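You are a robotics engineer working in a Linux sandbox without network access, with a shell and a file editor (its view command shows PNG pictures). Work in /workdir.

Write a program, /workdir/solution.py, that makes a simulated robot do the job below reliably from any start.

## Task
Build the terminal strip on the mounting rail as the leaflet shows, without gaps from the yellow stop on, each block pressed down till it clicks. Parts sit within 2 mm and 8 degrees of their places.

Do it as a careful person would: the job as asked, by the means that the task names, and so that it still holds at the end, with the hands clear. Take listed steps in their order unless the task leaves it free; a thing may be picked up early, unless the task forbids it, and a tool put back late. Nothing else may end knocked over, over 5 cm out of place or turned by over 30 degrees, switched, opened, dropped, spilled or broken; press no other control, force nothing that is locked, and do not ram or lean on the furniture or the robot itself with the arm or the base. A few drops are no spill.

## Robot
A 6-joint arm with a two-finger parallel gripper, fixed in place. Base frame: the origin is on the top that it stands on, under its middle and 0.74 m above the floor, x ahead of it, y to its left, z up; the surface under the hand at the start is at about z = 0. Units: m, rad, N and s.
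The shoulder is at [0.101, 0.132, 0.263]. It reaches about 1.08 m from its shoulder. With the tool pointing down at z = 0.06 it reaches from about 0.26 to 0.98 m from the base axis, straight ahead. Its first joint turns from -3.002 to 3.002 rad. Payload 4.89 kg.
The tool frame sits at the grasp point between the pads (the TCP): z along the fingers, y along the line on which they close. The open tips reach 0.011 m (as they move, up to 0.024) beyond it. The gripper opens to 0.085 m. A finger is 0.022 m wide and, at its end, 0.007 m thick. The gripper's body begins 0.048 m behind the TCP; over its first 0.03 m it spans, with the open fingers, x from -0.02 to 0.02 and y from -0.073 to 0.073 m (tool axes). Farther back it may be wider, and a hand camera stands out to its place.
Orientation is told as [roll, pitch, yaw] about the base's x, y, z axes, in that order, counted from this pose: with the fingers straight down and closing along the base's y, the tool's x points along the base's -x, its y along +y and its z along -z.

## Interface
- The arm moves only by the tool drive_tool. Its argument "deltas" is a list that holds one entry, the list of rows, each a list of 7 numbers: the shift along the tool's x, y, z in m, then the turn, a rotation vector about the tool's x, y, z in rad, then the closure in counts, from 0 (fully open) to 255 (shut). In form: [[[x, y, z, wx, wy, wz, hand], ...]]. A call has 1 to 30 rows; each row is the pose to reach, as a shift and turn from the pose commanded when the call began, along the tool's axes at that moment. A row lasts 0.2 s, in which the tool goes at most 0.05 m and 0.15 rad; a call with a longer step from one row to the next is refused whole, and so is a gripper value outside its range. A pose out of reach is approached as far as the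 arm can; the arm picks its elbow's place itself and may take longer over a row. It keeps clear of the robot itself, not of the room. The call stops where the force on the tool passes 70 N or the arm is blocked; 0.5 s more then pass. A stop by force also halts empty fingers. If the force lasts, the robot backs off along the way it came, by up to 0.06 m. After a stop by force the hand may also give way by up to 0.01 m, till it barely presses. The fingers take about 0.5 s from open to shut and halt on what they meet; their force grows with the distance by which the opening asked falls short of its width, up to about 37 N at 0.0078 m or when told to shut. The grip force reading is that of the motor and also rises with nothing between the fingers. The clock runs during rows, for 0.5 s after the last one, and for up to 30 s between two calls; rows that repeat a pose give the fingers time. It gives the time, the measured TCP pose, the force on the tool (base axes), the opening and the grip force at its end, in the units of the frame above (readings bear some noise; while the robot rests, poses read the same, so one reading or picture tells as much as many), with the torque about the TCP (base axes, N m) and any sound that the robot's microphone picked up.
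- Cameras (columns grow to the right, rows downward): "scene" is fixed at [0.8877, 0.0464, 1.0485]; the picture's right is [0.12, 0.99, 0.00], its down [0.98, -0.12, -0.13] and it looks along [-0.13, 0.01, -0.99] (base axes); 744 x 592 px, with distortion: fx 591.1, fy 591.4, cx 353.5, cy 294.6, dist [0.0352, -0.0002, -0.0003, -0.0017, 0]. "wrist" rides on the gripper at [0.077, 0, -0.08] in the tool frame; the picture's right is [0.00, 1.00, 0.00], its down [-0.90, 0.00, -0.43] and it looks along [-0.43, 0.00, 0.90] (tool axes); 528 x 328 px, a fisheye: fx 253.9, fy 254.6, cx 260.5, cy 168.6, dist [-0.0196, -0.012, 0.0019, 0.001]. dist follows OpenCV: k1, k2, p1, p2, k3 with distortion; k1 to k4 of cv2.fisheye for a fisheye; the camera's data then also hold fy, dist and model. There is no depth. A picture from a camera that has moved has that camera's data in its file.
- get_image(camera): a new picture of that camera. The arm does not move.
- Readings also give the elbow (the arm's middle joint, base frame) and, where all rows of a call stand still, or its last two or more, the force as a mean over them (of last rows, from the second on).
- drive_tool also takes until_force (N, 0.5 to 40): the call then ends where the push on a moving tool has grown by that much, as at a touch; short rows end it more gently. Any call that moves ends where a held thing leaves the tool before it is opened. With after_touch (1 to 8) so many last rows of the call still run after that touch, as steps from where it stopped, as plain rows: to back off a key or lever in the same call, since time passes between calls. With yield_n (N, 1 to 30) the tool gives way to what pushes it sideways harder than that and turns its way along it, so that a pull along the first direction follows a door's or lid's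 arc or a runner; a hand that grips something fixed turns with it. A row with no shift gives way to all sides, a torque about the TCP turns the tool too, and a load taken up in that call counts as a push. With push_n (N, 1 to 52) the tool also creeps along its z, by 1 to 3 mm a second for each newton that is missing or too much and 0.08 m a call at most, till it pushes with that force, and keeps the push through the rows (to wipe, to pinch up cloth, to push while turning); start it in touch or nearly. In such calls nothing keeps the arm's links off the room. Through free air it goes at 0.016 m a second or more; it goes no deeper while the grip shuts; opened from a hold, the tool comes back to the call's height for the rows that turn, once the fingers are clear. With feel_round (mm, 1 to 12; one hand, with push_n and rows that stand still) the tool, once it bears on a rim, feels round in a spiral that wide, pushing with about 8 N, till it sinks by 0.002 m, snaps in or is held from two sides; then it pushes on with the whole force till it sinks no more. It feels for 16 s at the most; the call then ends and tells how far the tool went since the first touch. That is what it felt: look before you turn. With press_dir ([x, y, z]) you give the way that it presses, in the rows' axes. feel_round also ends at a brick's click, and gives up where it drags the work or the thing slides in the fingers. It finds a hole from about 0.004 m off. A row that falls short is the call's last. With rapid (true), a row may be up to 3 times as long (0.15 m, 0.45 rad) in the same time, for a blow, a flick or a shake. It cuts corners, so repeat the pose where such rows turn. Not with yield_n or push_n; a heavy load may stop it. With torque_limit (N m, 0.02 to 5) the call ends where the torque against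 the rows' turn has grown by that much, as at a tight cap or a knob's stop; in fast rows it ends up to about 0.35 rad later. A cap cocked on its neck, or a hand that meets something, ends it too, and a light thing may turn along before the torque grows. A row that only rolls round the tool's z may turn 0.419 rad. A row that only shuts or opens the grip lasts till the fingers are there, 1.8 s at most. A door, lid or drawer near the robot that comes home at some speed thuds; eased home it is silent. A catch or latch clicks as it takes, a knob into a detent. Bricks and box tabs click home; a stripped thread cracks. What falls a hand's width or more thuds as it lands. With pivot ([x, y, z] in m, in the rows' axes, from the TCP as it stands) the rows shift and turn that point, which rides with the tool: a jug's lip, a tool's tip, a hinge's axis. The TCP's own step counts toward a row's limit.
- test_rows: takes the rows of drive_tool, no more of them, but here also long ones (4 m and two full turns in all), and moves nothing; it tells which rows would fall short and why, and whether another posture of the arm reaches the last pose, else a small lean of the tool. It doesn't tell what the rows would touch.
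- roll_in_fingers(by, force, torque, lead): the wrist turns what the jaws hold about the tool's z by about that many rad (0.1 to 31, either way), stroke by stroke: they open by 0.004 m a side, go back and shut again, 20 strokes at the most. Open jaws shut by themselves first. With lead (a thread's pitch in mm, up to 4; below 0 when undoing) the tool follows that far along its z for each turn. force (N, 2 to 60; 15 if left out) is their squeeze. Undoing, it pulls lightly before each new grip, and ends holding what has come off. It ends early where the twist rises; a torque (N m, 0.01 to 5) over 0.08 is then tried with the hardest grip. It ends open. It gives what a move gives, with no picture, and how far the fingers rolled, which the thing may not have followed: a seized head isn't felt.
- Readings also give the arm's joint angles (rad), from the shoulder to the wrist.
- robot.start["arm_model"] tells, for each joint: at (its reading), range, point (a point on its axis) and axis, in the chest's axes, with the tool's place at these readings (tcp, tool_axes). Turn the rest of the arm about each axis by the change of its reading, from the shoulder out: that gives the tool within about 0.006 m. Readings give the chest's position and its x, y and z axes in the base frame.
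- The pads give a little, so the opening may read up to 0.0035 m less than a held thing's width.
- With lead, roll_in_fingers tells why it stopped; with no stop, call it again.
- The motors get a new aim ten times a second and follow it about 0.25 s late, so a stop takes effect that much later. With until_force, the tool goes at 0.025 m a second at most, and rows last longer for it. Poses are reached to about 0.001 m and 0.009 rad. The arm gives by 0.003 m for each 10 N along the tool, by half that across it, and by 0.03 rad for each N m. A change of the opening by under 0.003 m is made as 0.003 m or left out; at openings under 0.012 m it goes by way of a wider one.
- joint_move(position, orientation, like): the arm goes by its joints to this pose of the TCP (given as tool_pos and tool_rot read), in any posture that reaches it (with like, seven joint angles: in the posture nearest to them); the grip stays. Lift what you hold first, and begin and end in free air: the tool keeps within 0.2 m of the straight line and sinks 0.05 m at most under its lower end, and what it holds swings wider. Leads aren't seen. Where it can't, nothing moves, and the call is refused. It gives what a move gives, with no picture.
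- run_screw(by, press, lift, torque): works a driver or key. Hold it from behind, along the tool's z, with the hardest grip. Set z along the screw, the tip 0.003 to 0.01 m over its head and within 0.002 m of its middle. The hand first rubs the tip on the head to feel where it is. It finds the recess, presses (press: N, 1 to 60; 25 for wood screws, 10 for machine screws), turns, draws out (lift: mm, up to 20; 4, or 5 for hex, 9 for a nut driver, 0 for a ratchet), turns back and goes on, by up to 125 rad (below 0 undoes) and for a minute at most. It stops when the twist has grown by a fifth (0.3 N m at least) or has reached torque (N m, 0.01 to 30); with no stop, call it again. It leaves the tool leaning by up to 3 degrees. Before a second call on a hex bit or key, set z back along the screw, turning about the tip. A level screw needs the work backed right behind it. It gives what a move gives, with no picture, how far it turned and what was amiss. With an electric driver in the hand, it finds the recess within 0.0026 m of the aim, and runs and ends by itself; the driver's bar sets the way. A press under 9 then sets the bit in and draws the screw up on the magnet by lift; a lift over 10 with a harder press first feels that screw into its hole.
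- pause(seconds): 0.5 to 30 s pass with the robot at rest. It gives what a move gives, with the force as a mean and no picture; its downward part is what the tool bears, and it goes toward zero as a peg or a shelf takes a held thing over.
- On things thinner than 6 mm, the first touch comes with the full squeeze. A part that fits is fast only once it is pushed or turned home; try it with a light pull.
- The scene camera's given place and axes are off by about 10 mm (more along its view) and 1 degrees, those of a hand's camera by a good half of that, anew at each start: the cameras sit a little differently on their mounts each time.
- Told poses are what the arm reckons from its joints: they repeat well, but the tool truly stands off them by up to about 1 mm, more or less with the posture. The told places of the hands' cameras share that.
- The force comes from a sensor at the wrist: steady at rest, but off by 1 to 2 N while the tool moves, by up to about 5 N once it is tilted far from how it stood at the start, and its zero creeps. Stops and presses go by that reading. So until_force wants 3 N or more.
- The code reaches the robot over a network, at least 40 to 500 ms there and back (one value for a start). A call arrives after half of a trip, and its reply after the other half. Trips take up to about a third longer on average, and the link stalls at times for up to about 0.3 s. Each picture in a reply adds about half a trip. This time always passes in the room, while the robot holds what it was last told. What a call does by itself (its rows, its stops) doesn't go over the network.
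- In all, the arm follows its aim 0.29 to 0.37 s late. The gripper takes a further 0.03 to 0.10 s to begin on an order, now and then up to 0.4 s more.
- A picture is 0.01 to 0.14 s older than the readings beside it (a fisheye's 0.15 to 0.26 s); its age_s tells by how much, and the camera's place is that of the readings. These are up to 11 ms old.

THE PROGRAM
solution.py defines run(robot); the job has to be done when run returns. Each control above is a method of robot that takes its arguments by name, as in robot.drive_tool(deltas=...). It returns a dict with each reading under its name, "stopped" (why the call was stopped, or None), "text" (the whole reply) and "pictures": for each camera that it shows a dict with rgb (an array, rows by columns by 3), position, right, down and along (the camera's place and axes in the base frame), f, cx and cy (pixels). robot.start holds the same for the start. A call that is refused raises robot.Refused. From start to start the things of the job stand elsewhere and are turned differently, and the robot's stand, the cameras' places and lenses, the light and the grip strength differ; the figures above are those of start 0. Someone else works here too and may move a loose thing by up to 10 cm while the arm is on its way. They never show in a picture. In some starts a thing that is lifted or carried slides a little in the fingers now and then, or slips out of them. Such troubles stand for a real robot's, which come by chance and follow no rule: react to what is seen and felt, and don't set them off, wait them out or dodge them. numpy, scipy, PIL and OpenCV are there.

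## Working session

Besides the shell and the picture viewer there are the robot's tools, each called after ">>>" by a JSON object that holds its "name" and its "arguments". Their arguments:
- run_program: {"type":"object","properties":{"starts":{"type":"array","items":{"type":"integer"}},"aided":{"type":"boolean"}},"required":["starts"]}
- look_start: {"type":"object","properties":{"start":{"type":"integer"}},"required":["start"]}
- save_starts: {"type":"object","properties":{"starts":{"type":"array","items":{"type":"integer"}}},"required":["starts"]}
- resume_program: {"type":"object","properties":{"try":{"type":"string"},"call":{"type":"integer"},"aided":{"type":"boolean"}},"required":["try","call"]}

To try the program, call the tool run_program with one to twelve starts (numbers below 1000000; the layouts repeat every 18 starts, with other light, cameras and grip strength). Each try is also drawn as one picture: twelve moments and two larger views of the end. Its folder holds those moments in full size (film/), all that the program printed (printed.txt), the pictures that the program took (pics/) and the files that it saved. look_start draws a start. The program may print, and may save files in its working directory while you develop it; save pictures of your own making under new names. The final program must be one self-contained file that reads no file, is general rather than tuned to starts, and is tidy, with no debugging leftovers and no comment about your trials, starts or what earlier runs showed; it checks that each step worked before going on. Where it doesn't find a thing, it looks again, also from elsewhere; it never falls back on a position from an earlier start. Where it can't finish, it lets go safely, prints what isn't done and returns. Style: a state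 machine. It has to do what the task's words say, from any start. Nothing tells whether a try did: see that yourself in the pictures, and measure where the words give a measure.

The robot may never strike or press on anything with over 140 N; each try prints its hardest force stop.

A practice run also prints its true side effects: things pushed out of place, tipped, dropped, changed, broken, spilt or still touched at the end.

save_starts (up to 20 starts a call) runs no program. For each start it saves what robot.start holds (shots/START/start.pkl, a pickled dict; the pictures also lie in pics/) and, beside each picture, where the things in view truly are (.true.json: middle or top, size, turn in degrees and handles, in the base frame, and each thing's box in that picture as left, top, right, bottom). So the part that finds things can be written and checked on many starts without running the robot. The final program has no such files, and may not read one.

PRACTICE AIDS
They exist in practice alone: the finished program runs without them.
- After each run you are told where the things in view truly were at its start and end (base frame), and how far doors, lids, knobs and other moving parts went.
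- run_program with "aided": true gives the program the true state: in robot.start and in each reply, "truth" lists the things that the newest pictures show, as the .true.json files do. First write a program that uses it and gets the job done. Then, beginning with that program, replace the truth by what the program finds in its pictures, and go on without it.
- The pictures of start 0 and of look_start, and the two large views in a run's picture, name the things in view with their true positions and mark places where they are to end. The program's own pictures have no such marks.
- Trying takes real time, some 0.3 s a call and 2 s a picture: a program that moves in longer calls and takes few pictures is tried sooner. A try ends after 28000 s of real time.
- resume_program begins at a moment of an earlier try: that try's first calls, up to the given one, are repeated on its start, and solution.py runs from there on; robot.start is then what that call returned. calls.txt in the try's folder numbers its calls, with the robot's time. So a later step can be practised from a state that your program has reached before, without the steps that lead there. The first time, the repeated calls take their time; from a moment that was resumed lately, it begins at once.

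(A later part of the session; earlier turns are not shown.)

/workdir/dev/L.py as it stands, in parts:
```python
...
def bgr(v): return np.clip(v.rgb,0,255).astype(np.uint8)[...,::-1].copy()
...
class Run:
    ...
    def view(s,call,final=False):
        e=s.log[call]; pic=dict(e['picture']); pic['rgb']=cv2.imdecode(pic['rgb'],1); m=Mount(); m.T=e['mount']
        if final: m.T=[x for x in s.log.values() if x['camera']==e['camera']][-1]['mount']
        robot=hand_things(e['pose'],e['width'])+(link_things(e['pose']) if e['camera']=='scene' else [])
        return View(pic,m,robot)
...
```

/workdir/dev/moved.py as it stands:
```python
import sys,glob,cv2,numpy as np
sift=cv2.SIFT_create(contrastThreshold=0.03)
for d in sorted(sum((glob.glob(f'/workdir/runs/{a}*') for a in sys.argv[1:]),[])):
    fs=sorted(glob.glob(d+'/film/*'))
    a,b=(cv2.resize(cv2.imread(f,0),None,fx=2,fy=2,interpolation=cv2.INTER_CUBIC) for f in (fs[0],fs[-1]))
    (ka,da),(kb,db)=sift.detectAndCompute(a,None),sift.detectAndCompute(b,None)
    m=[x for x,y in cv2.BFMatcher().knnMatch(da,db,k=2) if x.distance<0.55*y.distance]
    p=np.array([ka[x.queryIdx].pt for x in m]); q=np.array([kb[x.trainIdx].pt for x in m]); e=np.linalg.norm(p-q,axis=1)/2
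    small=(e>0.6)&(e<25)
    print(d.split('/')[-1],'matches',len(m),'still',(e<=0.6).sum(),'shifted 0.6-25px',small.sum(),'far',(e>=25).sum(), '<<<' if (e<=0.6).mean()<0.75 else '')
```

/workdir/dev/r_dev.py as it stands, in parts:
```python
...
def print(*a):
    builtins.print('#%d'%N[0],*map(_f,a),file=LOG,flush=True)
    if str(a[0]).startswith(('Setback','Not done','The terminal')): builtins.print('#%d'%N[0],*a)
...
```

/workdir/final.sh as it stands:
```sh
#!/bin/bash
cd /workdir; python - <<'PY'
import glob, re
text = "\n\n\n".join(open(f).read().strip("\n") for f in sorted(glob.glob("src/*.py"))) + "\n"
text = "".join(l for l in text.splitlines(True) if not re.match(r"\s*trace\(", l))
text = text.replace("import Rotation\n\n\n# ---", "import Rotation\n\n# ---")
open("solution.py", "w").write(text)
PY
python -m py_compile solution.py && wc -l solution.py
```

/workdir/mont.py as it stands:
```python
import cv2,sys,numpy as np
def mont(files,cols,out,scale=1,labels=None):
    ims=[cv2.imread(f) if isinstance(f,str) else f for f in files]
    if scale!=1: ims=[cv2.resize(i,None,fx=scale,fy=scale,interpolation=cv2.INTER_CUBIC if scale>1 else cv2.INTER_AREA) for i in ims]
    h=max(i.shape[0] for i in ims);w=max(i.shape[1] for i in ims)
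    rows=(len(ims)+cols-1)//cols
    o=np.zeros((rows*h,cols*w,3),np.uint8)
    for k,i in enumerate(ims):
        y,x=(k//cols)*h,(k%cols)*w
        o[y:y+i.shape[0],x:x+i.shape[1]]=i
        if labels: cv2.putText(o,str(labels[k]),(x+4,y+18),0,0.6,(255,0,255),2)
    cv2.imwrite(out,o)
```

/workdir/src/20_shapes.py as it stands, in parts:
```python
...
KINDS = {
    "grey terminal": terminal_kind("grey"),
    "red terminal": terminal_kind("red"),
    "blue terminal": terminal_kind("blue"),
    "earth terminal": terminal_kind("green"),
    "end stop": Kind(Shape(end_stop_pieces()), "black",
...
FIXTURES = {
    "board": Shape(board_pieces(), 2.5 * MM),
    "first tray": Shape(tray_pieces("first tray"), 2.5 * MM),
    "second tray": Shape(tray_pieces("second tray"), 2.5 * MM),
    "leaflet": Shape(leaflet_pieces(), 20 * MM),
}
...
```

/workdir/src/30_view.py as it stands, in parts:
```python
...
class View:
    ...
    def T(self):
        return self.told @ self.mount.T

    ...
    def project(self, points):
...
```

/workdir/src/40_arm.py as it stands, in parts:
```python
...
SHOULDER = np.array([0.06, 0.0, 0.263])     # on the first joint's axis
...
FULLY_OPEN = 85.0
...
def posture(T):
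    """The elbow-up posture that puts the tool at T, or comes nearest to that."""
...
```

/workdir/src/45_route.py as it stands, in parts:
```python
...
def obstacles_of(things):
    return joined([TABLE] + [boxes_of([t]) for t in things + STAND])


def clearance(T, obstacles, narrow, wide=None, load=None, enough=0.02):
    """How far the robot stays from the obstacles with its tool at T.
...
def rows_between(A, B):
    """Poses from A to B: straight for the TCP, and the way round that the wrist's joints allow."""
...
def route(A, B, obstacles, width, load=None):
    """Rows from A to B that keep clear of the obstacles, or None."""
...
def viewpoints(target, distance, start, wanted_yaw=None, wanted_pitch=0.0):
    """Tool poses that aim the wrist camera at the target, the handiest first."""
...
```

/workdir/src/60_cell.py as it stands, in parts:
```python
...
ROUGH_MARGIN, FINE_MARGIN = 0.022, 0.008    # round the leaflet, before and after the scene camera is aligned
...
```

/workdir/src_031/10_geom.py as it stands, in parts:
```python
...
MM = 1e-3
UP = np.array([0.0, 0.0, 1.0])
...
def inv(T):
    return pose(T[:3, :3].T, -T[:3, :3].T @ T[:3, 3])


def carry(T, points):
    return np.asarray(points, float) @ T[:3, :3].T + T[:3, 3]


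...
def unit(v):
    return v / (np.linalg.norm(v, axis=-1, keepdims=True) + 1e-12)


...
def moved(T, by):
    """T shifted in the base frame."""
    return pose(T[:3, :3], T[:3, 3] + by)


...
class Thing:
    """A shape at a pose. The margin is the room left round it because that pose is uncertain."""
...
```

```bash
cd /workdir && python dev/moved.py 039; cp solution.py dev/final_038.py; cat build.sh; cat dev/r_dev.py | head -80; cat dev/lg.sh
```

```text
039_start315 matches 745 still 741 shifted 0.6-25px 3 far 1 
039_start316 matches 395 still 390 shifted 0.6-25px 1 far 4 
039_start317 matches 973 still 964 shifted 0.6-25px 7 far 2 
039_start318 matches 856 still 844 shifted 0.6-25px 7 far 5 
039_start319 matches 835 still 825 shifted 0.6-25px 8 far 2 
039_start320 matches 896 still 891 shifted 0.6-25px 2 far 3 
039_start321 matches 485 still 467 shifted 0.6-25px 2 far 16 
039_start322 matches 887 still 881 shifted 0.6-25px 3 far 3 
039_start323 matches 872 still 868 shifted 0.6-25px 2 far 2 
#!/bin/bash
# usage: build.sh [extra files...]
cd /workdir; cat src/*.py "$@" > solution.py; python -m py_compile solution.py && wc -l solution.py

import pickle, time, builtins
np.set_printoptions(suppress=True,precision=2,linewidth=200,legacy='1.25')
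LOG=open('log.txt','w'); N=[0,0]
def _f(x):
    if isinstance(x,(float,np.floating)): return '%.3g'%x
    if isinstance(x,tuple): return ' '.join(map(_f,x))
    if isinstance(x,np.ndarray) and np.abs(x).max()<1.3: return np.array2string(x,precision=3)
    return str(x)
def print(*a):
    builtins.print('#%d'%N[0],*map(_f,a),file=LOG,flush=True)
    if str(a[0]).startswith(('Setback','Not done','The terminal')): builtins.print('#%d'%N[0],*a)
trace=print
_run=run
def run(robot):
    log=[]; box={}; last={}
    STD=('clock','tool_pos','tool_rot','contact_force','wrist_torque','gripper_width','grasp_force','joint angles','elbow','mean force','chest position','chest axes',"joints allow a turn about the tool's z of")
    def watch(r):
        for t in r.get('truth',[]):
            if t['centre'][2]>0.1: continue
            key=[k for k in last if k[0]==t['name'] and np.linalg.norm(np.array(k[1])-t['centre'])<0.0025]
            if not key and N[1]>1 and not any(np.linalg.norm(b.middle-t['centre'])<0.0016 for b in box['job'].cell.built.values()): print('   TRUTH',t['name'],t['centre'],t['yaw'],t['tilt'])
            last[t['name'],tuple(t['centre'])]=1
    def gi(camera):
        r=robot.get_image(camera=camera); N[0]+=1; N[1]+=1; c=box['job'].cell; watch(r)
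        if c.held and r.get('truth'):
            m=carry(c.arm.pose,c.held.middle); t=min(r['truth'],key=lambda t:np.linalg.norm(m-t['centre']))
            print('   INHAND',t['name'],np.round((t['centre']-m)@c.arm.pose[:3,:3]/MM,1)+0.0,'tilt',t['tilt'],round(math.degrees(math.acos(min(1,(c.arm.pose@c.held.T)[2,2])))))
        pic=dict(r['pictures'][camera]); pic['rgb']=cv2.imencode('.png',np.ascontiguousarray(pic['rgb']))[1]
        log.append(dict(call=N[0],camera=camera,picture=pic,truth=r.get('truth'),pose=c.arm.pose,width=c.arm.width,mount=c.mounts[camera].T,
            things=[(t.kind,t.T) for t in c.things()],held=c.held and (c.held.kind,c.held.T)))
        return r
    def dt(**k):
        r=robot.drive_tool(**k); N[0]+=1
        extra=[x for x in r['text'].split('\n') if x.split(':')[0] not in STD+('stops so far',)]
        if extra or r['stopped']: print('   reply',r['clock'],[x[:150] for x in extra],'F',r['contact_force'],'w',r['gripper_width'])
        return r
    class R:
        start=robot.start; Refused=robot.Refused; get_image=staticmethod(gi); drive_tool=staticmethod(dt)
    box['job']=job=globals().get('TestJob',Job)(R)
    try: job.run()
    finally:
        pickle.dump(log,open('views.pkl','wb')); print('cpu',time.process_time())
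        pickle.dump(job.cell.fixtures['board'].T if 'board' in job.cell.fixtures else None,open('board.pkl','wb'))

#!/bin/bash
# lg.sh RUN from to
awk -v a=$2 -v b=$3 '{n=substr($1,2)+0} (n>=a&&n<=b)' /workdir/runs/$1/log.txt | grep -v STATE | sed 's/stopped in row \([0-9]*\): the force on the tool changed.*\] F/touch row \1 F/; s/terminal//; s/  */ /g' | cut -c1-${4:-150}
```

View /workdir/runs/039_start323/film.png

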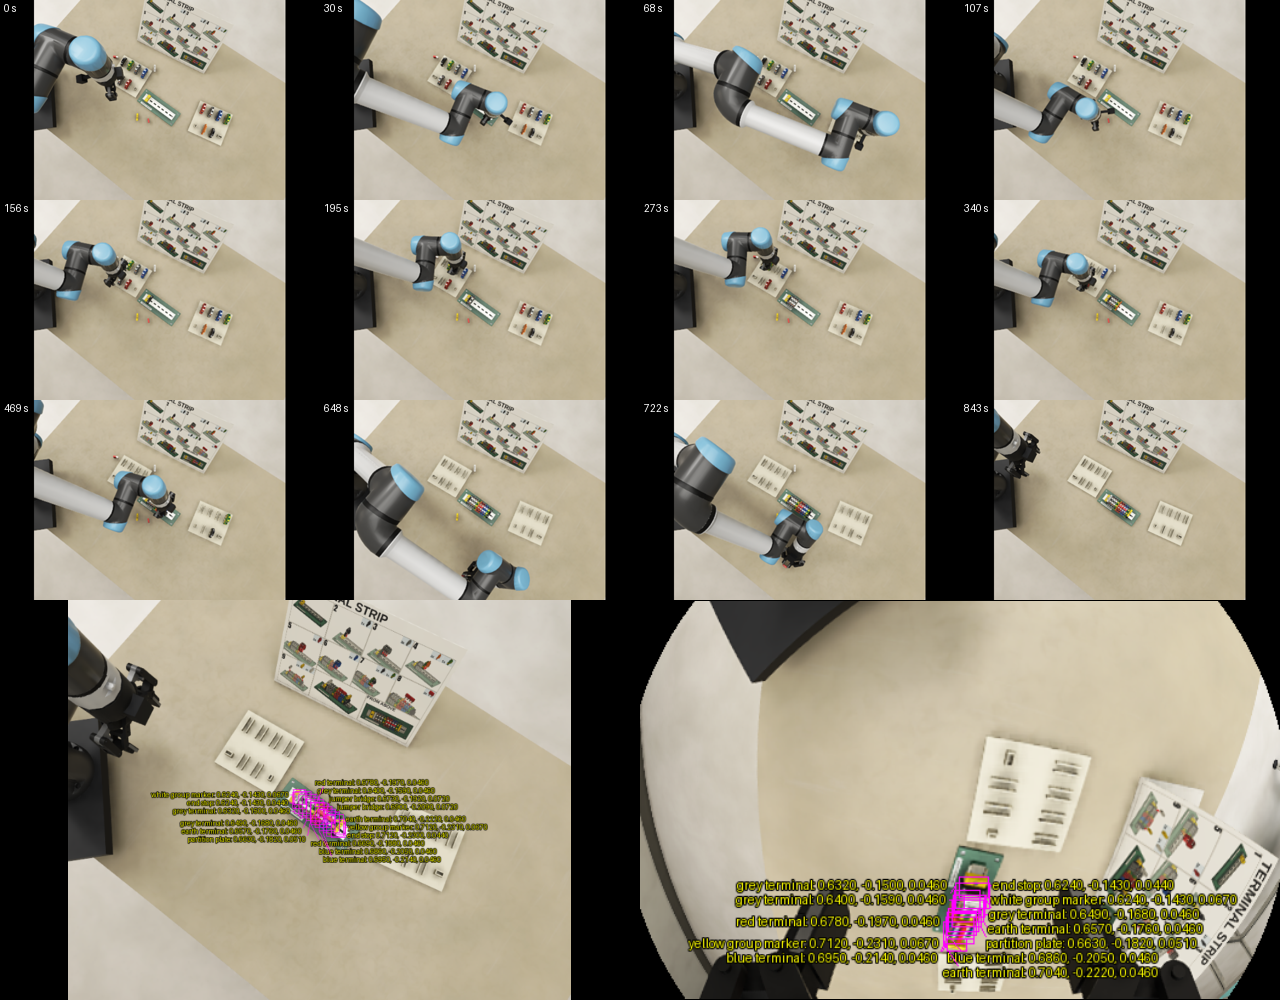

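View /workdir/runs/039_start318/film.png

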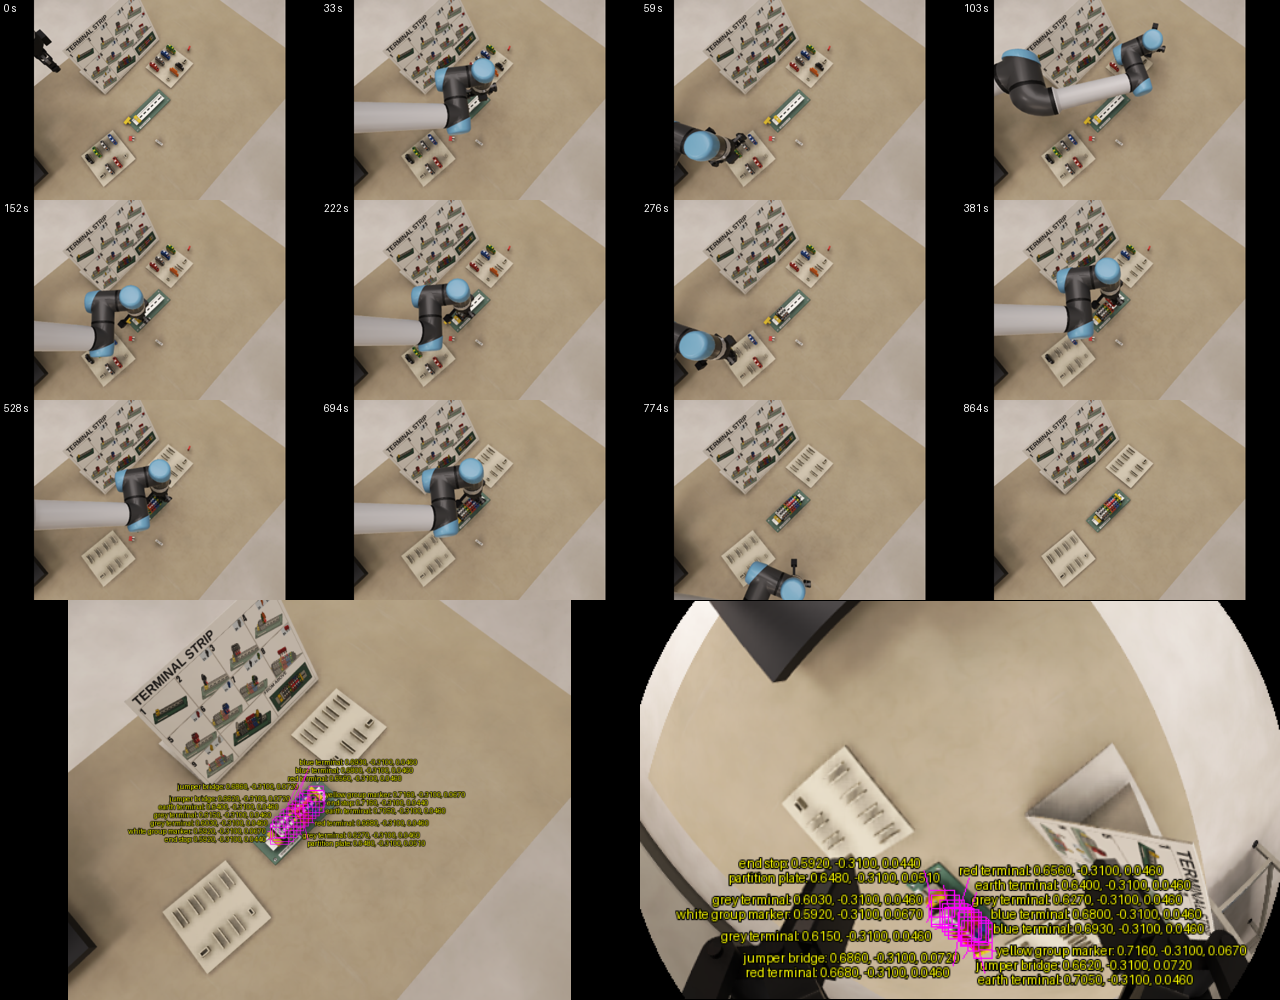

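```bash
cd /workdir && ./build.sh dev/r_dev.py
```

```text
2221 solution.py
```

>>> {"name": "run_program", "arguments": {"starts": [313,318], "aided": true}}

```text
start 313: the program ran to its end; ended at 891 s after 413 calls; force stops 0; side effects: none; picture: runs/040_start313/film.png
truly, at the start (base frame, m): jumper bridge middle [0.197, -0.419, 0.014], turned 38.0 degrees; white group marker middle [0.62, -0.49, 0.015], turned 80.0 degrees; jumper bridge middle [0.826, -0.556, 0.014], turned 7.0 degrees; yellow group marker middle [0.925, -0.322, 0.015], turned -156.0 degrees; end stop middle [0.252, -0.448, 0.03], turned 8.0 degrees; grey terminal middle [0.339, -0.435, 0.033], turned 8.0 degrees; grey terminal middle [0.309, -0.537, 0.033], turned 8.0 degrees; grey terminal middle [0.777, -0.354, 0.033], turned -8.0 degrees; earth terminal middle [0.295, -0.442, 0.033], turned 8.0 degrees; partition plate middle [0.764, -0.449, 0.037], turned -8.0 degrees; red terminal middle [0.353, -0.53, 0.033], turned 8.0 degrees; red terminal middle [0.734, -0.348, 0.033], turned -8.0 degrees; blue terminal middle [0.382, -0.429, 0.033], turned 8.0 degrees; blue terminal middle [0.821, -0.36, 0.033], turned -8.0 degrees; earth terminal middle [0.865, -0.366, 0.033], turned -8.0 degrees; end stop middle [0.808, -0.455, 0.03], turned -8.0 degrees
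truly, at the end (base frame, m): jumper bridge middle [0.562, -0.41, 0.072], turned -180.0 degrees; white group marker middle [0.492, -0.41, 0.067], turned 0.0 degrees; jumper bridge middle [0.586, -0.41, 0.072], turned 0.0 degrees; yellow group marker middle [0.616, -0.41, 0.067], turned -180.0 degrees; end stop middle [0.616, -0.41, 0.044], turned 0.0 degrees; grey terminal middle [0.503, -0.41, 0.046], turned 0.0 degrees; grey terminal middle [0.528, -0.41, 0.046], turned 0.0 degrees; grey terminal middle [0.515, -0.41, 0.046], turned 0.0 degrees; earth terminal middle [0.605, -0.41, 0.046], turned 0.0 degrees; partition plate middle [0.548, -0.41, 0.051], turned 0.0 degrees; red terminal middle [0.568, -0.41, 0.046], turned -180.0 degrees; red terminal middle [0.556, -0.41, 0.046], turned 0.0 degrees; blue terminal middle [0.593, -0.41, 0.046], turned 0.0 degrees; blue terminal middle [0.581, -0.41, 0.046], turned 0.0 degrees; earth terminal middle [0.54, -0.41, 0.046], turned 0.0 degrees; end stop middle [0.492, -0.41, 0.044], turned 0.0 degrees
#211 Setback: the move was stopped: stopped in row 5: the held thing left the tool; the commanded pose is now the measured one
#413 The terminal strip is built.

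start 318: the program ran to its end; ended at 844 s after 414 calls; force stops 0; side effects: none; picture: runs/040_start318/film.png
truly, at the start (base frame, m): jumper bridge middle [0.496, -0.352, 0.004], turned -139.0 degrees; white group marker middle [0.573, -0.458, 0.015], turned -170.0 degrees; jumper bridge middle [1.036, -0.228, 0.014], turned 20.0 degrees; yellow group marker middle [0.541, -0.282, 0.013], turned 26.0 degrees; end stop middle [0.3, -0.284, 0.03], turned -5.0 degrees; grey terminal middle [0.387, -0.291, 0.033], turned -5.0 degrees; grey terminal middle [0.336, -0.383, 0.033], turned -5.0 degrees; grey terminal middle [0.872, -0.172, 0.033], turned 3.0 degrees; earth terminal middle [0.344, -0.288, 0.033], turned -5.0 degrees; partition plate middle [0.877, -0.267, 0.037], turned 3.0 degrees; red terminal middle [0.38, -0.387, 0.033], turned -5.0 degrees; red terminal middle [0.828, -0.174, 0.033], turned 3.0 degrees; blue terminal middle [0.431, -0.295, 0.033], turned -5.0 degrees; blue terminal middle [0.916, -0.169, 0.033], turned 3.0 degrees; earth terminal middle [0.96, -0.167, 0.033], turned 3.0 degrees; end stop middle [0.921, -0.265, 0.03], turned 3.0 degrees
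truly, at the end (base frame, m): jumper bridge middle [0.686, -0.31, 0.072], turned 0.0 degrees; white group marker middle [0.592, -0.31, 0.067], turned 180.0 degrees; jumper bridge middle [0.662, -0.31, 0.072], turned 0.0 degrees; yellow group marker middle [0.716, -0.31, 0.067], turned 0.0 degrees; end stop middle [0.716, -0.31, 0.044], turned 0.0 degrees; grey terminal middle [0.603, -0.31, 0.046], turned 0.0 degrees; grey terminal middle [0.627, -0.31, 0.046], turned 0.0 degrees; grey terminal middle [0.615, -0.31, 0.046], turned 0.0 degrees; earth terminal middle [0.64, -0.31, 0.046], turned 0.0 degrees; partition plate middle [0.648, -0.31, 0.051], turned 0.0 degrees; red terminal middle [0.668, -0.31, 0.046], turned 1.0 degrees; red terminal middle [0.656, -0.31, 0.046], turned 1.0 degrees; blue terminal middle [0.68, -0.31, 0.046], turned 0.0 degrees; blue terminal middle [0.693, -0.31, 0.046], turned 0.0 degrees; earth terminal middle [0.705, -0.31, 0.046], turned 0.0 degrees; end stop middle [0.592, -0.31, 0.044], turned 0.0 degrees
#414 The terminal strip is built.
```

View /workdir/runs/039_start321/film.png

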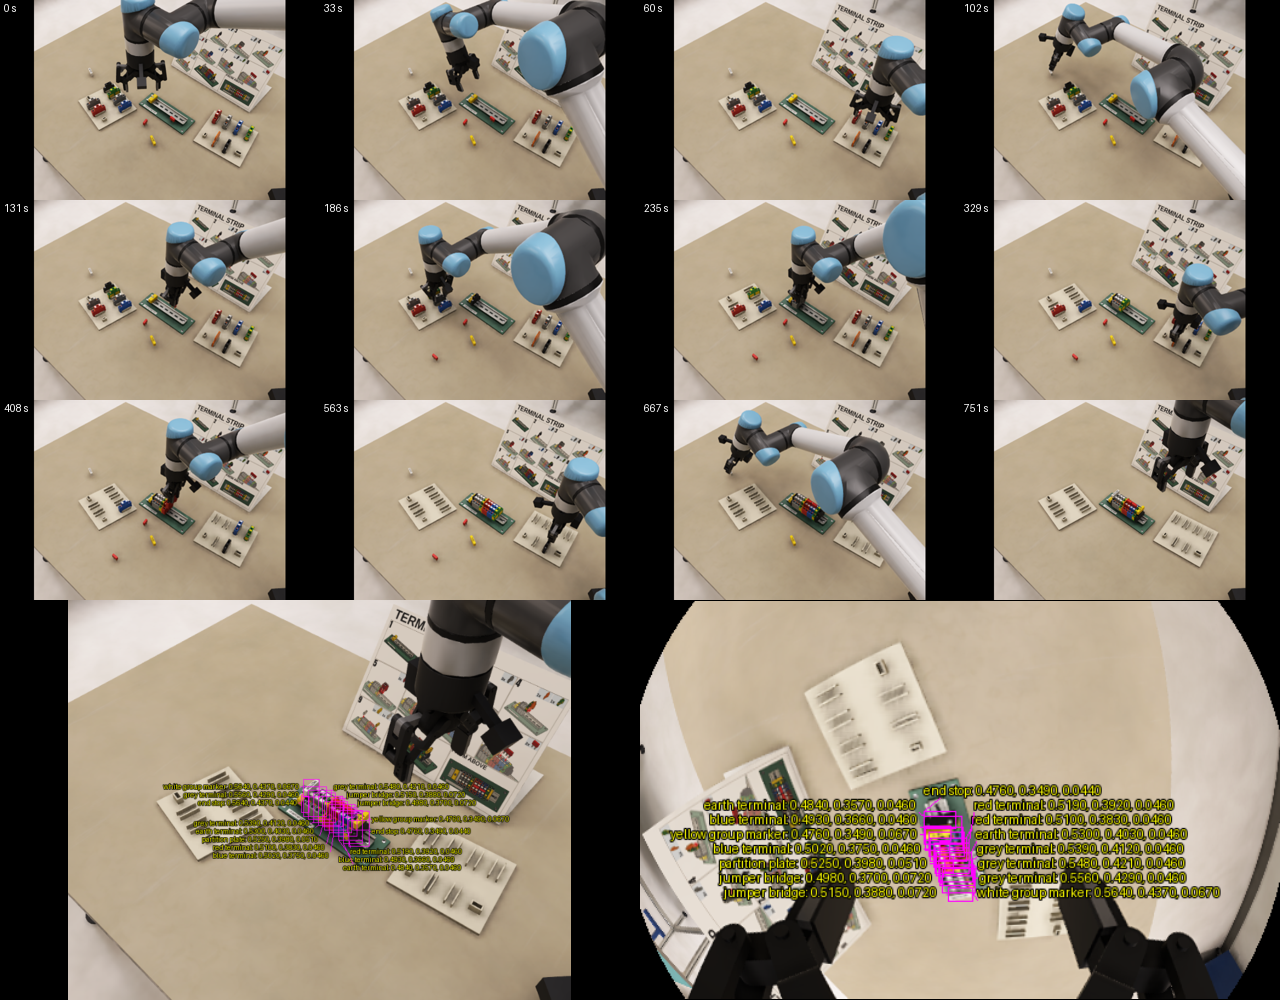

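```bash
cd /workdir && ./final.sh && cmp solution.py dev/final_038.py; dev/lg.sh 040_start313 0 80 170; sed -n 40,66p runs/040_start313/calls.txt
```

```text
2168 solution.py
#1 sight first tray 0.59
#1 sight second tray 0.6
#1 sight board 0.56
#1 sight leaflet 0.79
#5 measure board 0.68 0.9
#5 board [ 0.547 -0.402 0. ] -0.0135 [ 0.001 -0.004 0.007] 0.734
#7 measure board 0.73 0.91
#7 board [ 0.55 -0.41 0. ] -0.0149 [-0.002 -0.008 0.004] 0.764
#9 measure board 0.73 0.93
#9 board [ 0.55 -0.409 0. ] 0.000573 [-0.005 -0.008 0.004] 0.784
#11 measure board 0.54 0.81
#11 board [ 0.55 -0.41 -0. ] 0.000469 [-0.005 -0.006 0.004] 0.737
#14 measure board 0.58 0.92
#14 board [ 0.55 -0.41 -0.001] 0.000216 [-0.005 -0.007 0.005] 0.743
#16 measure board 0.8 0.95
#16 board [ 0.55 -0.41 -0. ] 0.000825 [-0.005 -0.007 0.005] 0.755
#18 measure board 0.6 0.83
#18 board [ 0.55 -0.41 -0. ] 0.000815 [-0.005 -0.007 0.005] 0.733
#20 measure first tray 0.63 0.84
#22 measure first tray 0.72 0.85
#24 measure second tray 0.7 0.86
#26 measure second tray 0.72 0.84
#26 measure board 0.56 0.9
#26 measure first tray 0.59 0.85
#26 measure second tray 0.6 0.89
#26 scene [ 0. -0.005 0.006] 0.733
#26 hint yellow 0.548 [ 0.948 -0.299 0.005]
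#28 glimpse yellow marker [ 0.925 -0.321 0.014] 0.000427 0.905 0.884 []
#30 examined yellow marker [ 0.925 -0.321 0.014] [0.001 0.002 1. ] 0.000777 0.909 0.827
#30 hint red 0.537 [ 0.197 -0.417 0.007]
#32 glimpse jumper [ 0.197 -0.419 0.014] 0.000173 0.633 0.79 []
#34 examined jumper [ 0.197 -0.419 0.014] [-0. 0. 1.] 0.000401 0.741 0.783
#34 hint red 0.529 [ 0.211 -0.405 0.007]
#36 glimpse jumper [ 0.193 -0.427 0.011] 0 -0.61 0.121 []
#36 hint red 0.527 [ 0.849 -0.549 0.004]
#38 glimpse jumper [ 0.826 -0.556 0.014] 0.000272 0.779 0.775 []
#40 examined jumper [ 0.826 -0.556 0.014] [0. 0. 1.] 0.000478 0.795 0.826
#40 hint white 0.438 [ 0.466 -0.026 0.006]
#43 glimpse white marker [ 0.477 -0.02 0.012] 0.000198 0.748 0.709 []
#45 examined white marker [ 0.513 -0.025 0.004] [ 1. -0.001 -0.002] 0.000264 0.883 0.317
#45 hint white 0.431 [ 0.636 -0.477 0.007]
#45 hint white 0.308 [ 0.53 -0.024 0.006]
#47 glimpse white marker [ 0.497 -0.026 0.005] 0.000224 0.954 0.411 []
#49 examined white marker [ 0.479 -0.026 0.004] [ 1. -0.002 -0. ] 0.000203 0.915 0.26
#49 hint white 0.244 [ 0.274 -0.462 0.02 ]
#51 glimpse white marker [ 0.242 -0.433 0.057] 5.11e-06 -0.0806 0.281 []
#53 hint white 0.454 [ 0.466 -0.026 0.006]
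#55 glimpse white marker [ 0.477 -0.02 0.012] 0.000195 0.721 0.7 []
#57 examined white marker [ 0.477 -0.026 0.004] [ 1. 0. -0.001] 0.000225 0.908 0.28
#57 hint white 0.425 [ 0.645 -0.479 0.007]
#57 hint white 0.353 [ 0.526 -0.023 0.006]
#59 glimpse white marker [ 0.495 -0.026 0.005] 0.000229 0.958 0.416 []
#61 examined white marker [ 0.478 -0.026 0.004] [ 1. -0.002 -0.001] 0.000209 0.918 0.266
#61 hint white 0.255 [ 0.273 -0.463 0.02 ]
#63 glimpse white marker [ 0.227 -0.424 0.052] 3.17e-06 -0.0199 0.374 []
#65 inspect end stop [ 0.353 -0.411 0.003] 0.00529 0.000751 0.879 0.788
#65 plan end stop 28 [ 0.1 0. 54.65] 0.0021 0.00242 1.44 [ 0.492 -0.41 0.021] 1
#68 gripped 28.1 [ 0.09 -0.07 0.63]
#72 INHAND end stop [0.1 0.3 5.6] tilt 1 0
#72 held end stop [-0.01 0. 5.1 ] 0.902 0.883 0.657
#76 reply 269 ["touch row 11 F [-0.5, -0.2, 0.8] w 0.0281
#76 sunk [ 0.18 -0.23 0.75] [ 0.06 -0.04 1.66] False
#77 push -0.00234 [-0.42 1.57 9.65] [ 0.26 -0.24 1.36] False
#78 push -0.00484 [-0.02 1.07 13.75] [ 0.258 -0.137 1.26 ] False
#79 reply 273 ['heard: snap'] F [-3.2, 4.0, 18.9] w 0.0281
#79 push -0.00734 [-2.52 3.97 18.85] [ 0.258 -0.137 0.26 ] True
40 107.5 s get_image
41 117.4 s drive_tool
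42 118.7 s drive_tool
43 118.9 s get_image
44 125.7 s drive_tool
45 125.9 s get_image
46 157.9 s drive_tool
47 158.1 s get_image
48 165.2 s drive_tool
49 165.5 s get_image
50 173.8 s drive_tool
51 174.0 s get_image
52 178.0 s drive_tool
53 178.2 s get_image
54 186.0 s drive_tool
55 186.2 s get_image
56 193.0 s drive_tool
57 193.2 s get_image
58 225.2 s drive_tool
59 225.4 s get_image
60 232.6 s drive_tool
61 232.8 s get_image
62 241.2 s drive_tool
63 241.4 s get_image
64 247.6 s drive_tool
65 247.8 s get_image
66 249.7 s drive_tool
```

```bash
cd /workdir && grep -n "plan jumper\|gripped\|held jumper" runs/040_start318/log.txt | tail -12 | cut -c1-170; awk '{t=$2; if (t-p>12) print $0, t-p; p=t}' runs/039_start318/calls.txt; sed -n 285,345p runs/039_start318/calls.txt | tr '\n' ';'
```

```text
280:#306 gripped 22 [0.41 0.02 0.23]
284:#310 held jumper [ 0.    0.   -1.42] 0.801 0.733 0.581
294:#317 plan jumper 21.8 [ 0.   21.93 30.05] 0.786 0.785 15.5 [ 0.47 -0.49  0.  ] 1
295:#320 gripped 22 [-0.66  0.15  0.15]
298:#324 held jumper [-0.    -0.001  0.414] 0.794 0.724 0.577
308:#331 plan jumper 7.8 [ 0.1   0.   40.92] 0.00182 0.00241 1.05 [ 0.687 -0.31   0.058] 1
309:#334 gripped 8 [ 0.06 -0.14  0.48]
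312:#338 held jumper [-0.   -0.   -1.68] 0.502 0.208 0.449
327:#352 gripped 9.2 [-0.37 -0.22  0.63]
345:#370 gripped 38 [0.03 0.16 0.82]
360:#384 gripped 38 [0.41 0.46 0.01]
374:#398 gripped 9.2 [ 0.   -0.48  0.63]
285 545.5 s drive_tool;286 549.8 s drive_tool;287 551.1 s drive_tool;288 552.6 s drive_tool;289 554.3 s drive_tool;290 557.7 s drive_tool;291 557.9 s get_image;292 560.0 s drive_tool;293 564.2 s drive_tool;294 565.5 s drive_tool;295 566.6 s drive_tool;296 567.9 s drive_tool;297 569.4 s drive_tool;298 570.7 s drive_tool;299 573.6 s drive_tool;300 573.9 s get_image;301 580.9 s drive_tool;302 581.1 s get_image;303 585.9 s drive_tool;304 590.9 s drive_tool;305 592.2 s drive_tool;306 593.5 s drive_tool;307 596.4 s drive_tool;308 598.1 s drive_tool;309 598.3 s get_image;310 601.1 s drive_tool;311 601.4 s get_image;312 606.1 s drive_tool;313 606.3 s get_image;314 614.2 s drive_tool;315 619.1 s drive_tool;316 620.4 s drive_tool;317 621.9 s drive_tool;318 623.6 s drive_tool;319 626.7 s drive_tool;320 627.0 s get_image;321 631.8 s drive_tool;322 634.5 s drive_tool;323 635.8 s drive_tool;324 637.3 s drive_tool;325 639.0 s drive_tool;326 646.1 s drive_tool;327 646.3 s get_image;328 649.6 s drive_tool;329 654.5 s drive_tool;330 655.9 s drive_tool;331 657.4 s drive_tool;332 659.0 s drive_tool;333 663.4 s drive_tool;334 663.6 s get_image;335 668.5 s drive_tool;336 671.2 s drive_tool;337 672.5 s drive_tool;338 674.0 s drive_tool;339 675.7 s drive_tool;340 680.2 s drive_tool;341 680.4 s get_image;342 682.3 s drive_tool;343 686.6 s drive_tool;344 687.9 s drive_tool;345 689.4 s drive_tool;
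```

```bash
cd /workdir && cat dev/L.py | head -60; cat src/40_arm.py; ls runs/039_start318/pics | sed -n 55,75p
```

```text
import glob,pickle,json,sys,os,time
sys.path.insert(0,'/workdir')
from mont import mont
for _f in sorted(glob.glob('/workdir/src/*.py')): exec(compile(open(_f).read(),_f,'exec'))
np.set_printoptions(suppress=True,precision=2,linewidth=160)
def trace(*a): pass
def start(s): return pickle.load(open(f'/workdir/shots/{s}/start.pkl','rb'))
def truth(s): return json.load(open(f'/workdir/shots/{s}/pics/000_scene.true.json'))['things']
def true_trays(s):
    t=truth(s); out={}
    part=[x for x in t if x['name']=='partition plate'][0]
    for name in TRAY_SLOTS:
        best=None
        for b in [x for x in t if x['name']=='blue terminal']:
            sl=[q for q in TRAY_SLOTS[name] if q[2]=='blue terminal'][0]
            T=shift(*b['centre'][:2])@turn(0,0,np.radians(b['yaw']))@shift(-sl[0]*MM,-sl[1]*MM)
            e=0;A=[];Bq=[]
            for x,y,k in TRAY_SLOTS[name]:
                p=carry(T,[x*MM,y*MM,0])[:2]; c=min((q for q in t if q['name']==k),key=lambda q:np.linalg.norm(q['centre'][:2]-p))
                e+=np.linalg.norm(c['centre'][:2]-p); A.append(complex(x,y)*MM);Bq.append(complex(*c['centre'][:2]))
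            if best is None or e<best[0]:
                A=np.array(A);Bq=np.array(Bq); a=np.angle(((Bq-Bq.mean())*np.conj(A-A.mean())).sum()); o=Bq.mean()-A.mean()*np.exp(1j*a)
                best=(e,shift(o.real,o.imag)@turn(0,0,a))
        out[name]=best[1]
    return out
def bgr(v): return np.clip(v.rgb,0,255).astype(np.uint8)[...,::-1].copy()
def wire(im,v,things,sc=1,off=(0,0),col=(255,0,255)):
    for th in things:
        P=carry(th.T,th.shape.points); d=P-v.eye; far=np.linalg.norm(d,axis=1)
        h=cast(things,v.eye,d/far[:,None]); uv=(v.project(P[h.far>far-0.001])-off+0.5)*sc-0.5
        uv=np.rint(uv).astype(int); ok=(uv>=0).all(1)&(uv[:,0]<im.shape[1])&(uv[:,1]<im.shape[0])
        im[uv[ok,1],uv[ok,0]]=col
    return im
class Data:
        d=pickle.load(open(path,'rb')); s.mounts={}
        for k,T in d['mounts'].items(): s.mounts[k]=Mount(); s.mounts[k].T=T
        s.fix={k:Thing(k,FIXTURES[k],T) for k,T in d['fix'].items()}; s.log=d['log']; s.views=[]; s.truth={}
        for cam,r in s.log:
            robot=hand_things(r['pose'],r['width'])+(link_things(r['pose']) if cam=='scene' else [])
            s.views.append(View(r['pictures'][cam],s.mounts[cam],robot))
            for t in r.get('truth',[]): s.truth[(t['name'],round(t['centre'][0],2),round(t['centre'][1],2))]=t
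        s.blocks=[b for n in TRAY_SLOTS for b in stocked(n,s.fix[n].T)[1:]]
        s.small=[t for t in s.truth.values() if 'jumper' in t['name'] or 'marker' in t['name']]
    def things(s): return list(s.fix.values())+s.blocks
KN={'jumper bridge':'jumper','white group marker':'white marker','yellow group marker':'yellow marker'}
def crop(v,p,r=40,sc=2,things=None):
    c=np.rint(v.project(np.array(p))).astype(int); im=cv2.copyMakeBorder(bgr(v),r,r,r,r,0); c=np.clip(c,0,[v.width,v.height])
    im=cv2.resize(im[c[1]:c[1]+2*r,c[0]:c[0]+2*r],None,fx=sc,fy=sc,interpolation=cv2.INTER_CUBIC)
    if things: wire(im,v,things,sc,c-r)
    return im
class Run:
    def __init__(s,name):
        s.dir=sorted(glob.glob(f'/workdir/runs/{name}*'))[-1] if not os.path.isdir(f'/workdir/runs/{name}') else f'/workdir/runs/{name}'
        s.log={e['call']:e for e in pickle.load(open(s.dir+'/views.pkl','rb'))}
    def view(s,call,final=False):
        e=s.log[call]; pic=dict(e['picture']); pic['rgb']=cv2.imdecode(pic['rgb'],1); m=Mount(); m.T=e['mount']
        if final: m.T=[x for x in s.log.values() if x['camera']==e['camera']][-1]['mount']
        robot=hand_things(e['pose'],e['width'])+(link_things(e['pose']) if e['camera']=='scene' else [])
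        return View(pic,m,robot)
# ------------------------------------------------------------------- the arm

SHOULDER = np.array([0.06, 0.0, 0.263])     # on the first joint's axis
UPPER_ARM, FOREARM, WRIST_SIDE, WRIST_DROP, WRIST_TO_TCP = 0.425, 0.392, 0.134, 0.1, 0.242
CAMERA_AT = np.array([0.077, 0.0, -0.08])
CAMERA_ALONG = unit(np.array([-0.4326, 0.0, 0.9016]))
FULLY_OPEN = 85.0

# The first joint, the tool's lean in and across the arm's plane, and the last joint; the points
# through which the links run; and how far (rad) the joints are inside their comfortable ranges.
Posture = namedtuple("Posture", "angles elbow wrist bend head spare")


def posture(T):
    """The elbow-up posture that puts the tool at T, or comes nearest to that."""
    x, z = T[:3, 0], T[:3, 2]
    head = T[:3, 3] - WRIST_TO_TCP * z
    dx, dy, _ = head - SHOULDER
    radius = math.hypot(dx, dy)
    swing = math.atan2(dy, dx) - math.asin(WRIST_SIDE / max(radius, WRIST_SIDE))
    out, side = np.array([[math.cos(swing), math.sin(swing), 0], [-math.sin(swing), math.cos(swing), 0]])
    lean, sway = math.atan2(-z @ out, -z[2]), -math.asin(np.clip(z @ side, -1, 1))
    back = math.sin(lean) * UP - math.cos(lean) * out
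    bend = head + WRIST_DROP * back
    wrist = bend - WRIST_SIDE * side
    roll = math.atan2(x @ np.cross(z, back), x @ back)
    ahead, above = (wrist - SHOULDER) @ out, wrist[2] - SHOULDER[2]
    stretch = (ahead ** 2 + above ** 2 - UPPER_ARM ** 2 - FOREARM ** 2) / (2 * UPPER_ARM * FOREARM)
    fold = math.acos(np.clip(stretch, -1, 1))
    rise = math.atan2(ahead, above) - math.atan2(FOREARM * math.sin(fold), UPPER_ARM + FOREARM * math.cos(fold))
    elbow = SHOULDER + UPPER_ARM * (math.sin(rise) * out + math.cos(rise) * UP)
    spare = min(5 * (radius - 0.24), 2.8 - abs(swing), fold - 0.27, 2.65 - fold,
                1.5 - abs(rise + fold - lean - 1.6), 1.15 - abs(sway), 2.96 - abs(roll))
    return Posture(np.array([swing, lean, sway, roll]), elbow, wrist, bend, head, spare)


def in_reach(T):
    return posture(T).spare >= 0


def wrist_rotation(swing, lean, sway, roll):
    return (turn(0, 0, swing) @ turn(0, lean, 0) @ turn(-sway, 0, 0) @ pose(TOOL_DOWN) @ turn(0, 0, roll))[:3, :3]


def fingertip(width):
    """How far (mm) the fingertips reach beyond the TCP at this opening (mm)."""
    return math.sqrt(57.5 ** 2 - (width / 2 - 5.7) ** 2) - 33


@functools.lru_cache(maxsize=None)
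def finger_shape(narrow, wide):
    """The room that the fingers take while they move between two openings (mm)."""
    tip, root = fingertip(narrow), fingertip(wide)
    pieces = []
    for s in (1, -1):
        pieces += [box(11, (s * narrow / 2, s * (wide / 2 + 7.5)), (tip - 20, tip), "hand"),
                   box(11, (s * narrow / 2, s * (wide / 2 + 14)), (root - 37.5, tip - 20), "hand"),
                   box(14, (s * narrow / 2, s * (wide / 2 + 33)), (-50, tip - 37.5), "hand")]
    return Shape(pieces, 20 * MM)


PALM = Shape([box(22, 73, (-78, -48), "hand"), box(44, 65, (-170, -78), "hand"), box(48, 48, (-300, -170), "hand"),
              box((44, 104), 20, (-124, -68), "hand"), box((-78, -44), 38, (-148, -82), "hand")], 50 * MM)
# The shoulder, the upper arm, the elbow, the forearm and the two links of the wrist: radius and extent (mm).
LINKS = [Shape(rod(radius, extent, "hand"), 0.1) for radius, extent in (
    (60, (0, 215)), (54, (0, 425)), (60, (-45, 210)), (48, (0, 392)), (50, (-60, 185)), (50, (-55, 150)))]
# The plate that the arm stands on, and the post on its corner.
STAND = [Thing("stand", Shape([box((-118, 160), (-222, 130), (0, 100), "hand")], 0.1), np.eye(4)),
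         Thing("stand", Shape(rod(30, (100, 1100), "hand"), 0.1), shift(-0.085, -0.172))]


def hand_things(T, narrow, wide=None):
    return [Thing("hand", finger_shape(round(narrow, 1), round(wide or narrow, 1)), T), Thing("hand", PALM, T)]


def link_things(T):
    stance = posture(T)
    side = unit(stance.bend - stance.wrist)
    starts = (SHOULDER, SHOULDER + 0.138 * side, stance.elbow, stance.elbow, stance.wrist, stance.bend)
    ways = (side, stance.elbow - SHOULDER, side, stance.wrist - stance.elbow, side, stance.head - stance.bend)
    things = []
    for shape, start, z in zip(LINKS, starts, map(unit, ways)):
        x = side if abs(side @ z) < 0.5 else np.cross(side, UP)
        things.append(Thing("arm", shape, pose(np.c_[x, np.cross(z, x), z], start)))
    return things


class Setback(Exception):
    """A step did not work out; the text says how."""


class Unreachable(Setback):
    """The arm has no way to a pose."""


class Arm:
    """Moves the tool to poses in the base frame.

    Rows count from the commanded pose, which the robot does not tell. A Kalman filter
    keeps track of it from the rows sent and the poses read.
    """

    READING_NOISE = np.diag([0.3 * MM] * 3 + [0.0026] * 3) ** 2

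    def __init__(self, robot):
        self.robot = robot
        self.note(robot.start)
        self.closure = self.count_for(self.width)
        self.idle_force = self.force
        self.forget_aim()

    @staticmethod
    def count_for(width):
        return int(np.clip(round((85.3 - width) * 3), 0, 255))

    def note(self, reply):
        self.pose = pose(Rotation.from_euler("xyz", reply["tool_rot"]).as_matrix() @ TOOL_DOWN, reply["tool_pos"])
        self.width = reply["gripper_width"] / MM
        self.force = np.array(reply.get("mean force", reply["contact_force"]), float)
        self.clicked = "snap" in reply["text"] or "click" in reply["text"]
        self.stopped = reply["stopped"]

    def forget_aim(self):
        self.aim, self.doubt = self.pose, 100 * self.READING_NOISE

    def track_aim(self, goal):
        lever = np.eye(6)
        lever[:3, 3:] = np.cross(goal[:3, 3] - self.aim[:3, 3], np.eye(3))
        self.aim, self.doubt = goal, lever @ self.doubt @ lever.T + 0.02 * self.READING_NOISE
        if np.linalg.norm(self.force - self.idle_force) > 3.5:
            return
        miss = np.r_[self.pose[:3, 3] - goal[:3, 3], rotvec(self.pose @ inv(goal))]
        if miss @ np.linalg.solve(self.doubt + self.READING_NOISE, miss) > 25:
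            self.doubt = self.doubt + np.outer(miss, miss) * 10
        gain = self.doubt @ np.linalg.inv(self.doubt + self.READING_NOISE)
        self.aim, self.doubt = nudged(goal, gain @ miss), self.doubt - gain @ self.doubt

    def follow(self, poses, free=False, **guards):
        """Sends these poses as rows; tells whether all of them ran."""
        for first in range(0, len(poses), 30):
            chunk = poses[first:first + 30]
            steps = [inv(self.aim) @ T for T in chunk]
            rows = [[*map(float, step[:3, 3]), *map(float, rotvec(step)), self.closure] for step in steps]
            try:
                self.note(self.robot.drive_tool(deltas=[rows], **guards))
            except self.robot.Refused as refusal:
                raise Setback(f"a move was refused: {refusal}") from refusal
            if self.stopped or "push_n" in guards:
                self.forget_aim()
                return False
            if free:
                self.idle_force = self.force
            self.track_aim(chunk[-1])
        return True

    def line(self, goal, step=0.02, rest=0, **guards):
        far, angle = apart(self.aim, goal)
        n = max(1, math.ceil(max(far / step, angle / 0.1)))
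        return self.follow([between(self.aim, goal, (k + 1) / n) for k in range(n)] + [goal] * rest, **guards)

    def touch(self, goal, force=4.0):
        """Creeps towards the goal till something is met."""
        self.line(goal, step=0.0015, until_force=force)

    def grip(self, width):
        self.closure = self.count_for(width)
        return self.follow([self.aim])

    def feel_round(self, radius, force):
        """Bears down and feels round in a spiral (mm) for a way to sink in."""
        down = [float(c) for c in -UP @ self.aim[:3, :3]]
        self.follow([self.aim] * 3, push_n=force, feel_round=radius, press_dir=down)

    def bearing(self):
        """The force with which the tool bears down."""
        return (self.force - self.idle_force)[2]

    def picture(self, camera):
        return self.robot.get_image(camera=camera)["pictures"][camera]
108_wrist.json
108_wrist.png
116_wrist.json
116_wrist.png
130_wrist.json
130_wrist.png
138_wrist.json
138_wrist.png
153_wrist.json
153_wrist.png
161_wrist.json
161_wrist.png
175_wrist.json
175_wrist.png
183_wrist.json
183_wrist.png
197_wrist.json
197_wrist.png
205_wrist.json
205_wrist.png
219_wrist.json
```

```bash
cd /workdir && cat > dev/t_route.py <<'EOF'
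exec(open('/workdir/dev/L.py').read())
R=Run('040_start313'); e=R.log[45]
def mk(k,T):
    return Thing(k,FIXTURES[k] if k in FIXTURES else KINDS[k].shape,T,FINE_MARGIN if k=='leaflet' else 0)
things=[mk(k,T) for k,T in e['things']]
leaf=[t for t in things if t.kind=='leaflet'][0]
print('hint in leaflet frame',carry(inv(leaf.T),[[0.466,-0.026,0.006],[0.53,-0.024,0.006]])/MM)
A=e['pose']; print('A',A[:3,3],posture(A).angles,posture(A).spare)
obs=obstacles_of(things)
print('clear A',clearance(A,obs,FULLY_OPEN))
goals=viewpoints(np.array([0.636,-0.477,0.007]),0.17,A); print(len(goals))
B=goals[0]; print('B',B[:3,3],posture(B).angles)
t=time.time(); print(route(A,B,obs,FULLY_OPEN) is not None,time.time()-t)
def via(T, height, reach):
    out = T[:3, 3] - SHOULDER
    out[2] = 0
    return moved(T, UP * max(0, height - T[2, 3]) - unit(out) * max(0, np.linalg.norm(out) - reach))
for reach in (1.2,0.42):
  for h in (0.24,0.33,0.42):
    way=[via(A,h,reach),via(B,h,reach),B]
    legs=[rows_between(P,Q) for P,Q in zip([A]+way,way)]
    print(reach,h,[round(min(posture(T).spare for T in l),2) for l in legs],[round(min(clearance(T,obs,FULLY_OPEN) for T in l)/MM) for l in legs])
EOF
python dev/t_route.py; ls runs/039_start318/pics | grep png | grep -E "^(30|31)"
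```

```text
hint in leaflet frame [[-198.82  174.54    6.  ]
 [-134.79  174.39    6.  ]]
A [0.48 0.01 0.08] [-0.04 -0.02  0.44 -1.62] 0.28921533063766525
clear A 0.02
111
B [ 0.64 -0.47  0.08] [-0.87  0.   -0.   -1.65]
False 0.17814326286315918
1.2 0.24 [0.3, 0.46, 0.92] [-8, -15, 20]
1.2 0.33 [0.3, 0.61, 0.85] [-11, 20, 20]
1.2 0.42 [0.31, 0.54, 0.65] [-12, 20, 20]
0.42 0.24 [0.3, 0.39, 0.5] [-8, -19, 20]
0.42 0.33 [0.3, 0.56, 0.63] [-11, 20, 20]
0.42 0.42 [0.31, 0.76, 0.8] [-12, 20, 20]
305_wrist.png
312_wrist.png
```

```bash
cd /workdir && cat > dev/t_route2.py <<'EOF'
exec(open('/workdir/dev/L.py').read())
R=Run('040_start313')
ims=[]
for c in (43,45):
    e=R.log[c]; v=R.view(c); leaf=[Thing(k,FIXTURES[k],T) for k,T in e['things'] if k=='leaflet'][0]
    im=bgr(v); P=carry(leaf.T,[(x*MM,y*MM,0) for x in np.arange(-202,221,4) for y in (3,155)]+[(x*MM,y*MM,0) for x in (-202,220) for y in np.arange(3,155,4)])
    for u in np.rint(v.project(P)).astype(int): cv2.circle(im,tuple(map(int,u)),1,(255,0,255),-1)
    ims.append(im)
a=[cv2.imread(f'runs/039_start318/pics/{n}_wrist.png') for n in (305,312)]
cv2.imwrite('v/r2.png',np.vstack([np.hstack(ims),np.hstack(a)]))
EOF
python dev/t_route2.py; ls runs/039_start318/pics | grep png | tail -24 | tr '\n' ' '
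```

```text
326_wrist.png 334_wrist.png 343_wrist.png 345_wrist.png 353_wrist.png 355_wrist.png 357_wrist.png 365_wrist.png 372_wrist.png 380_wrist.png 387_wrist.png 395_wrist.png 404_wrist.png 406_wrist.png 413_wrist.png 423_wrist.png 425_wrist.png 432_wrist.png 440_wrist.png 447_wrist.png 455_wrist.png 462_wrist.png 471_wrist.png 473_wrist.png 
```

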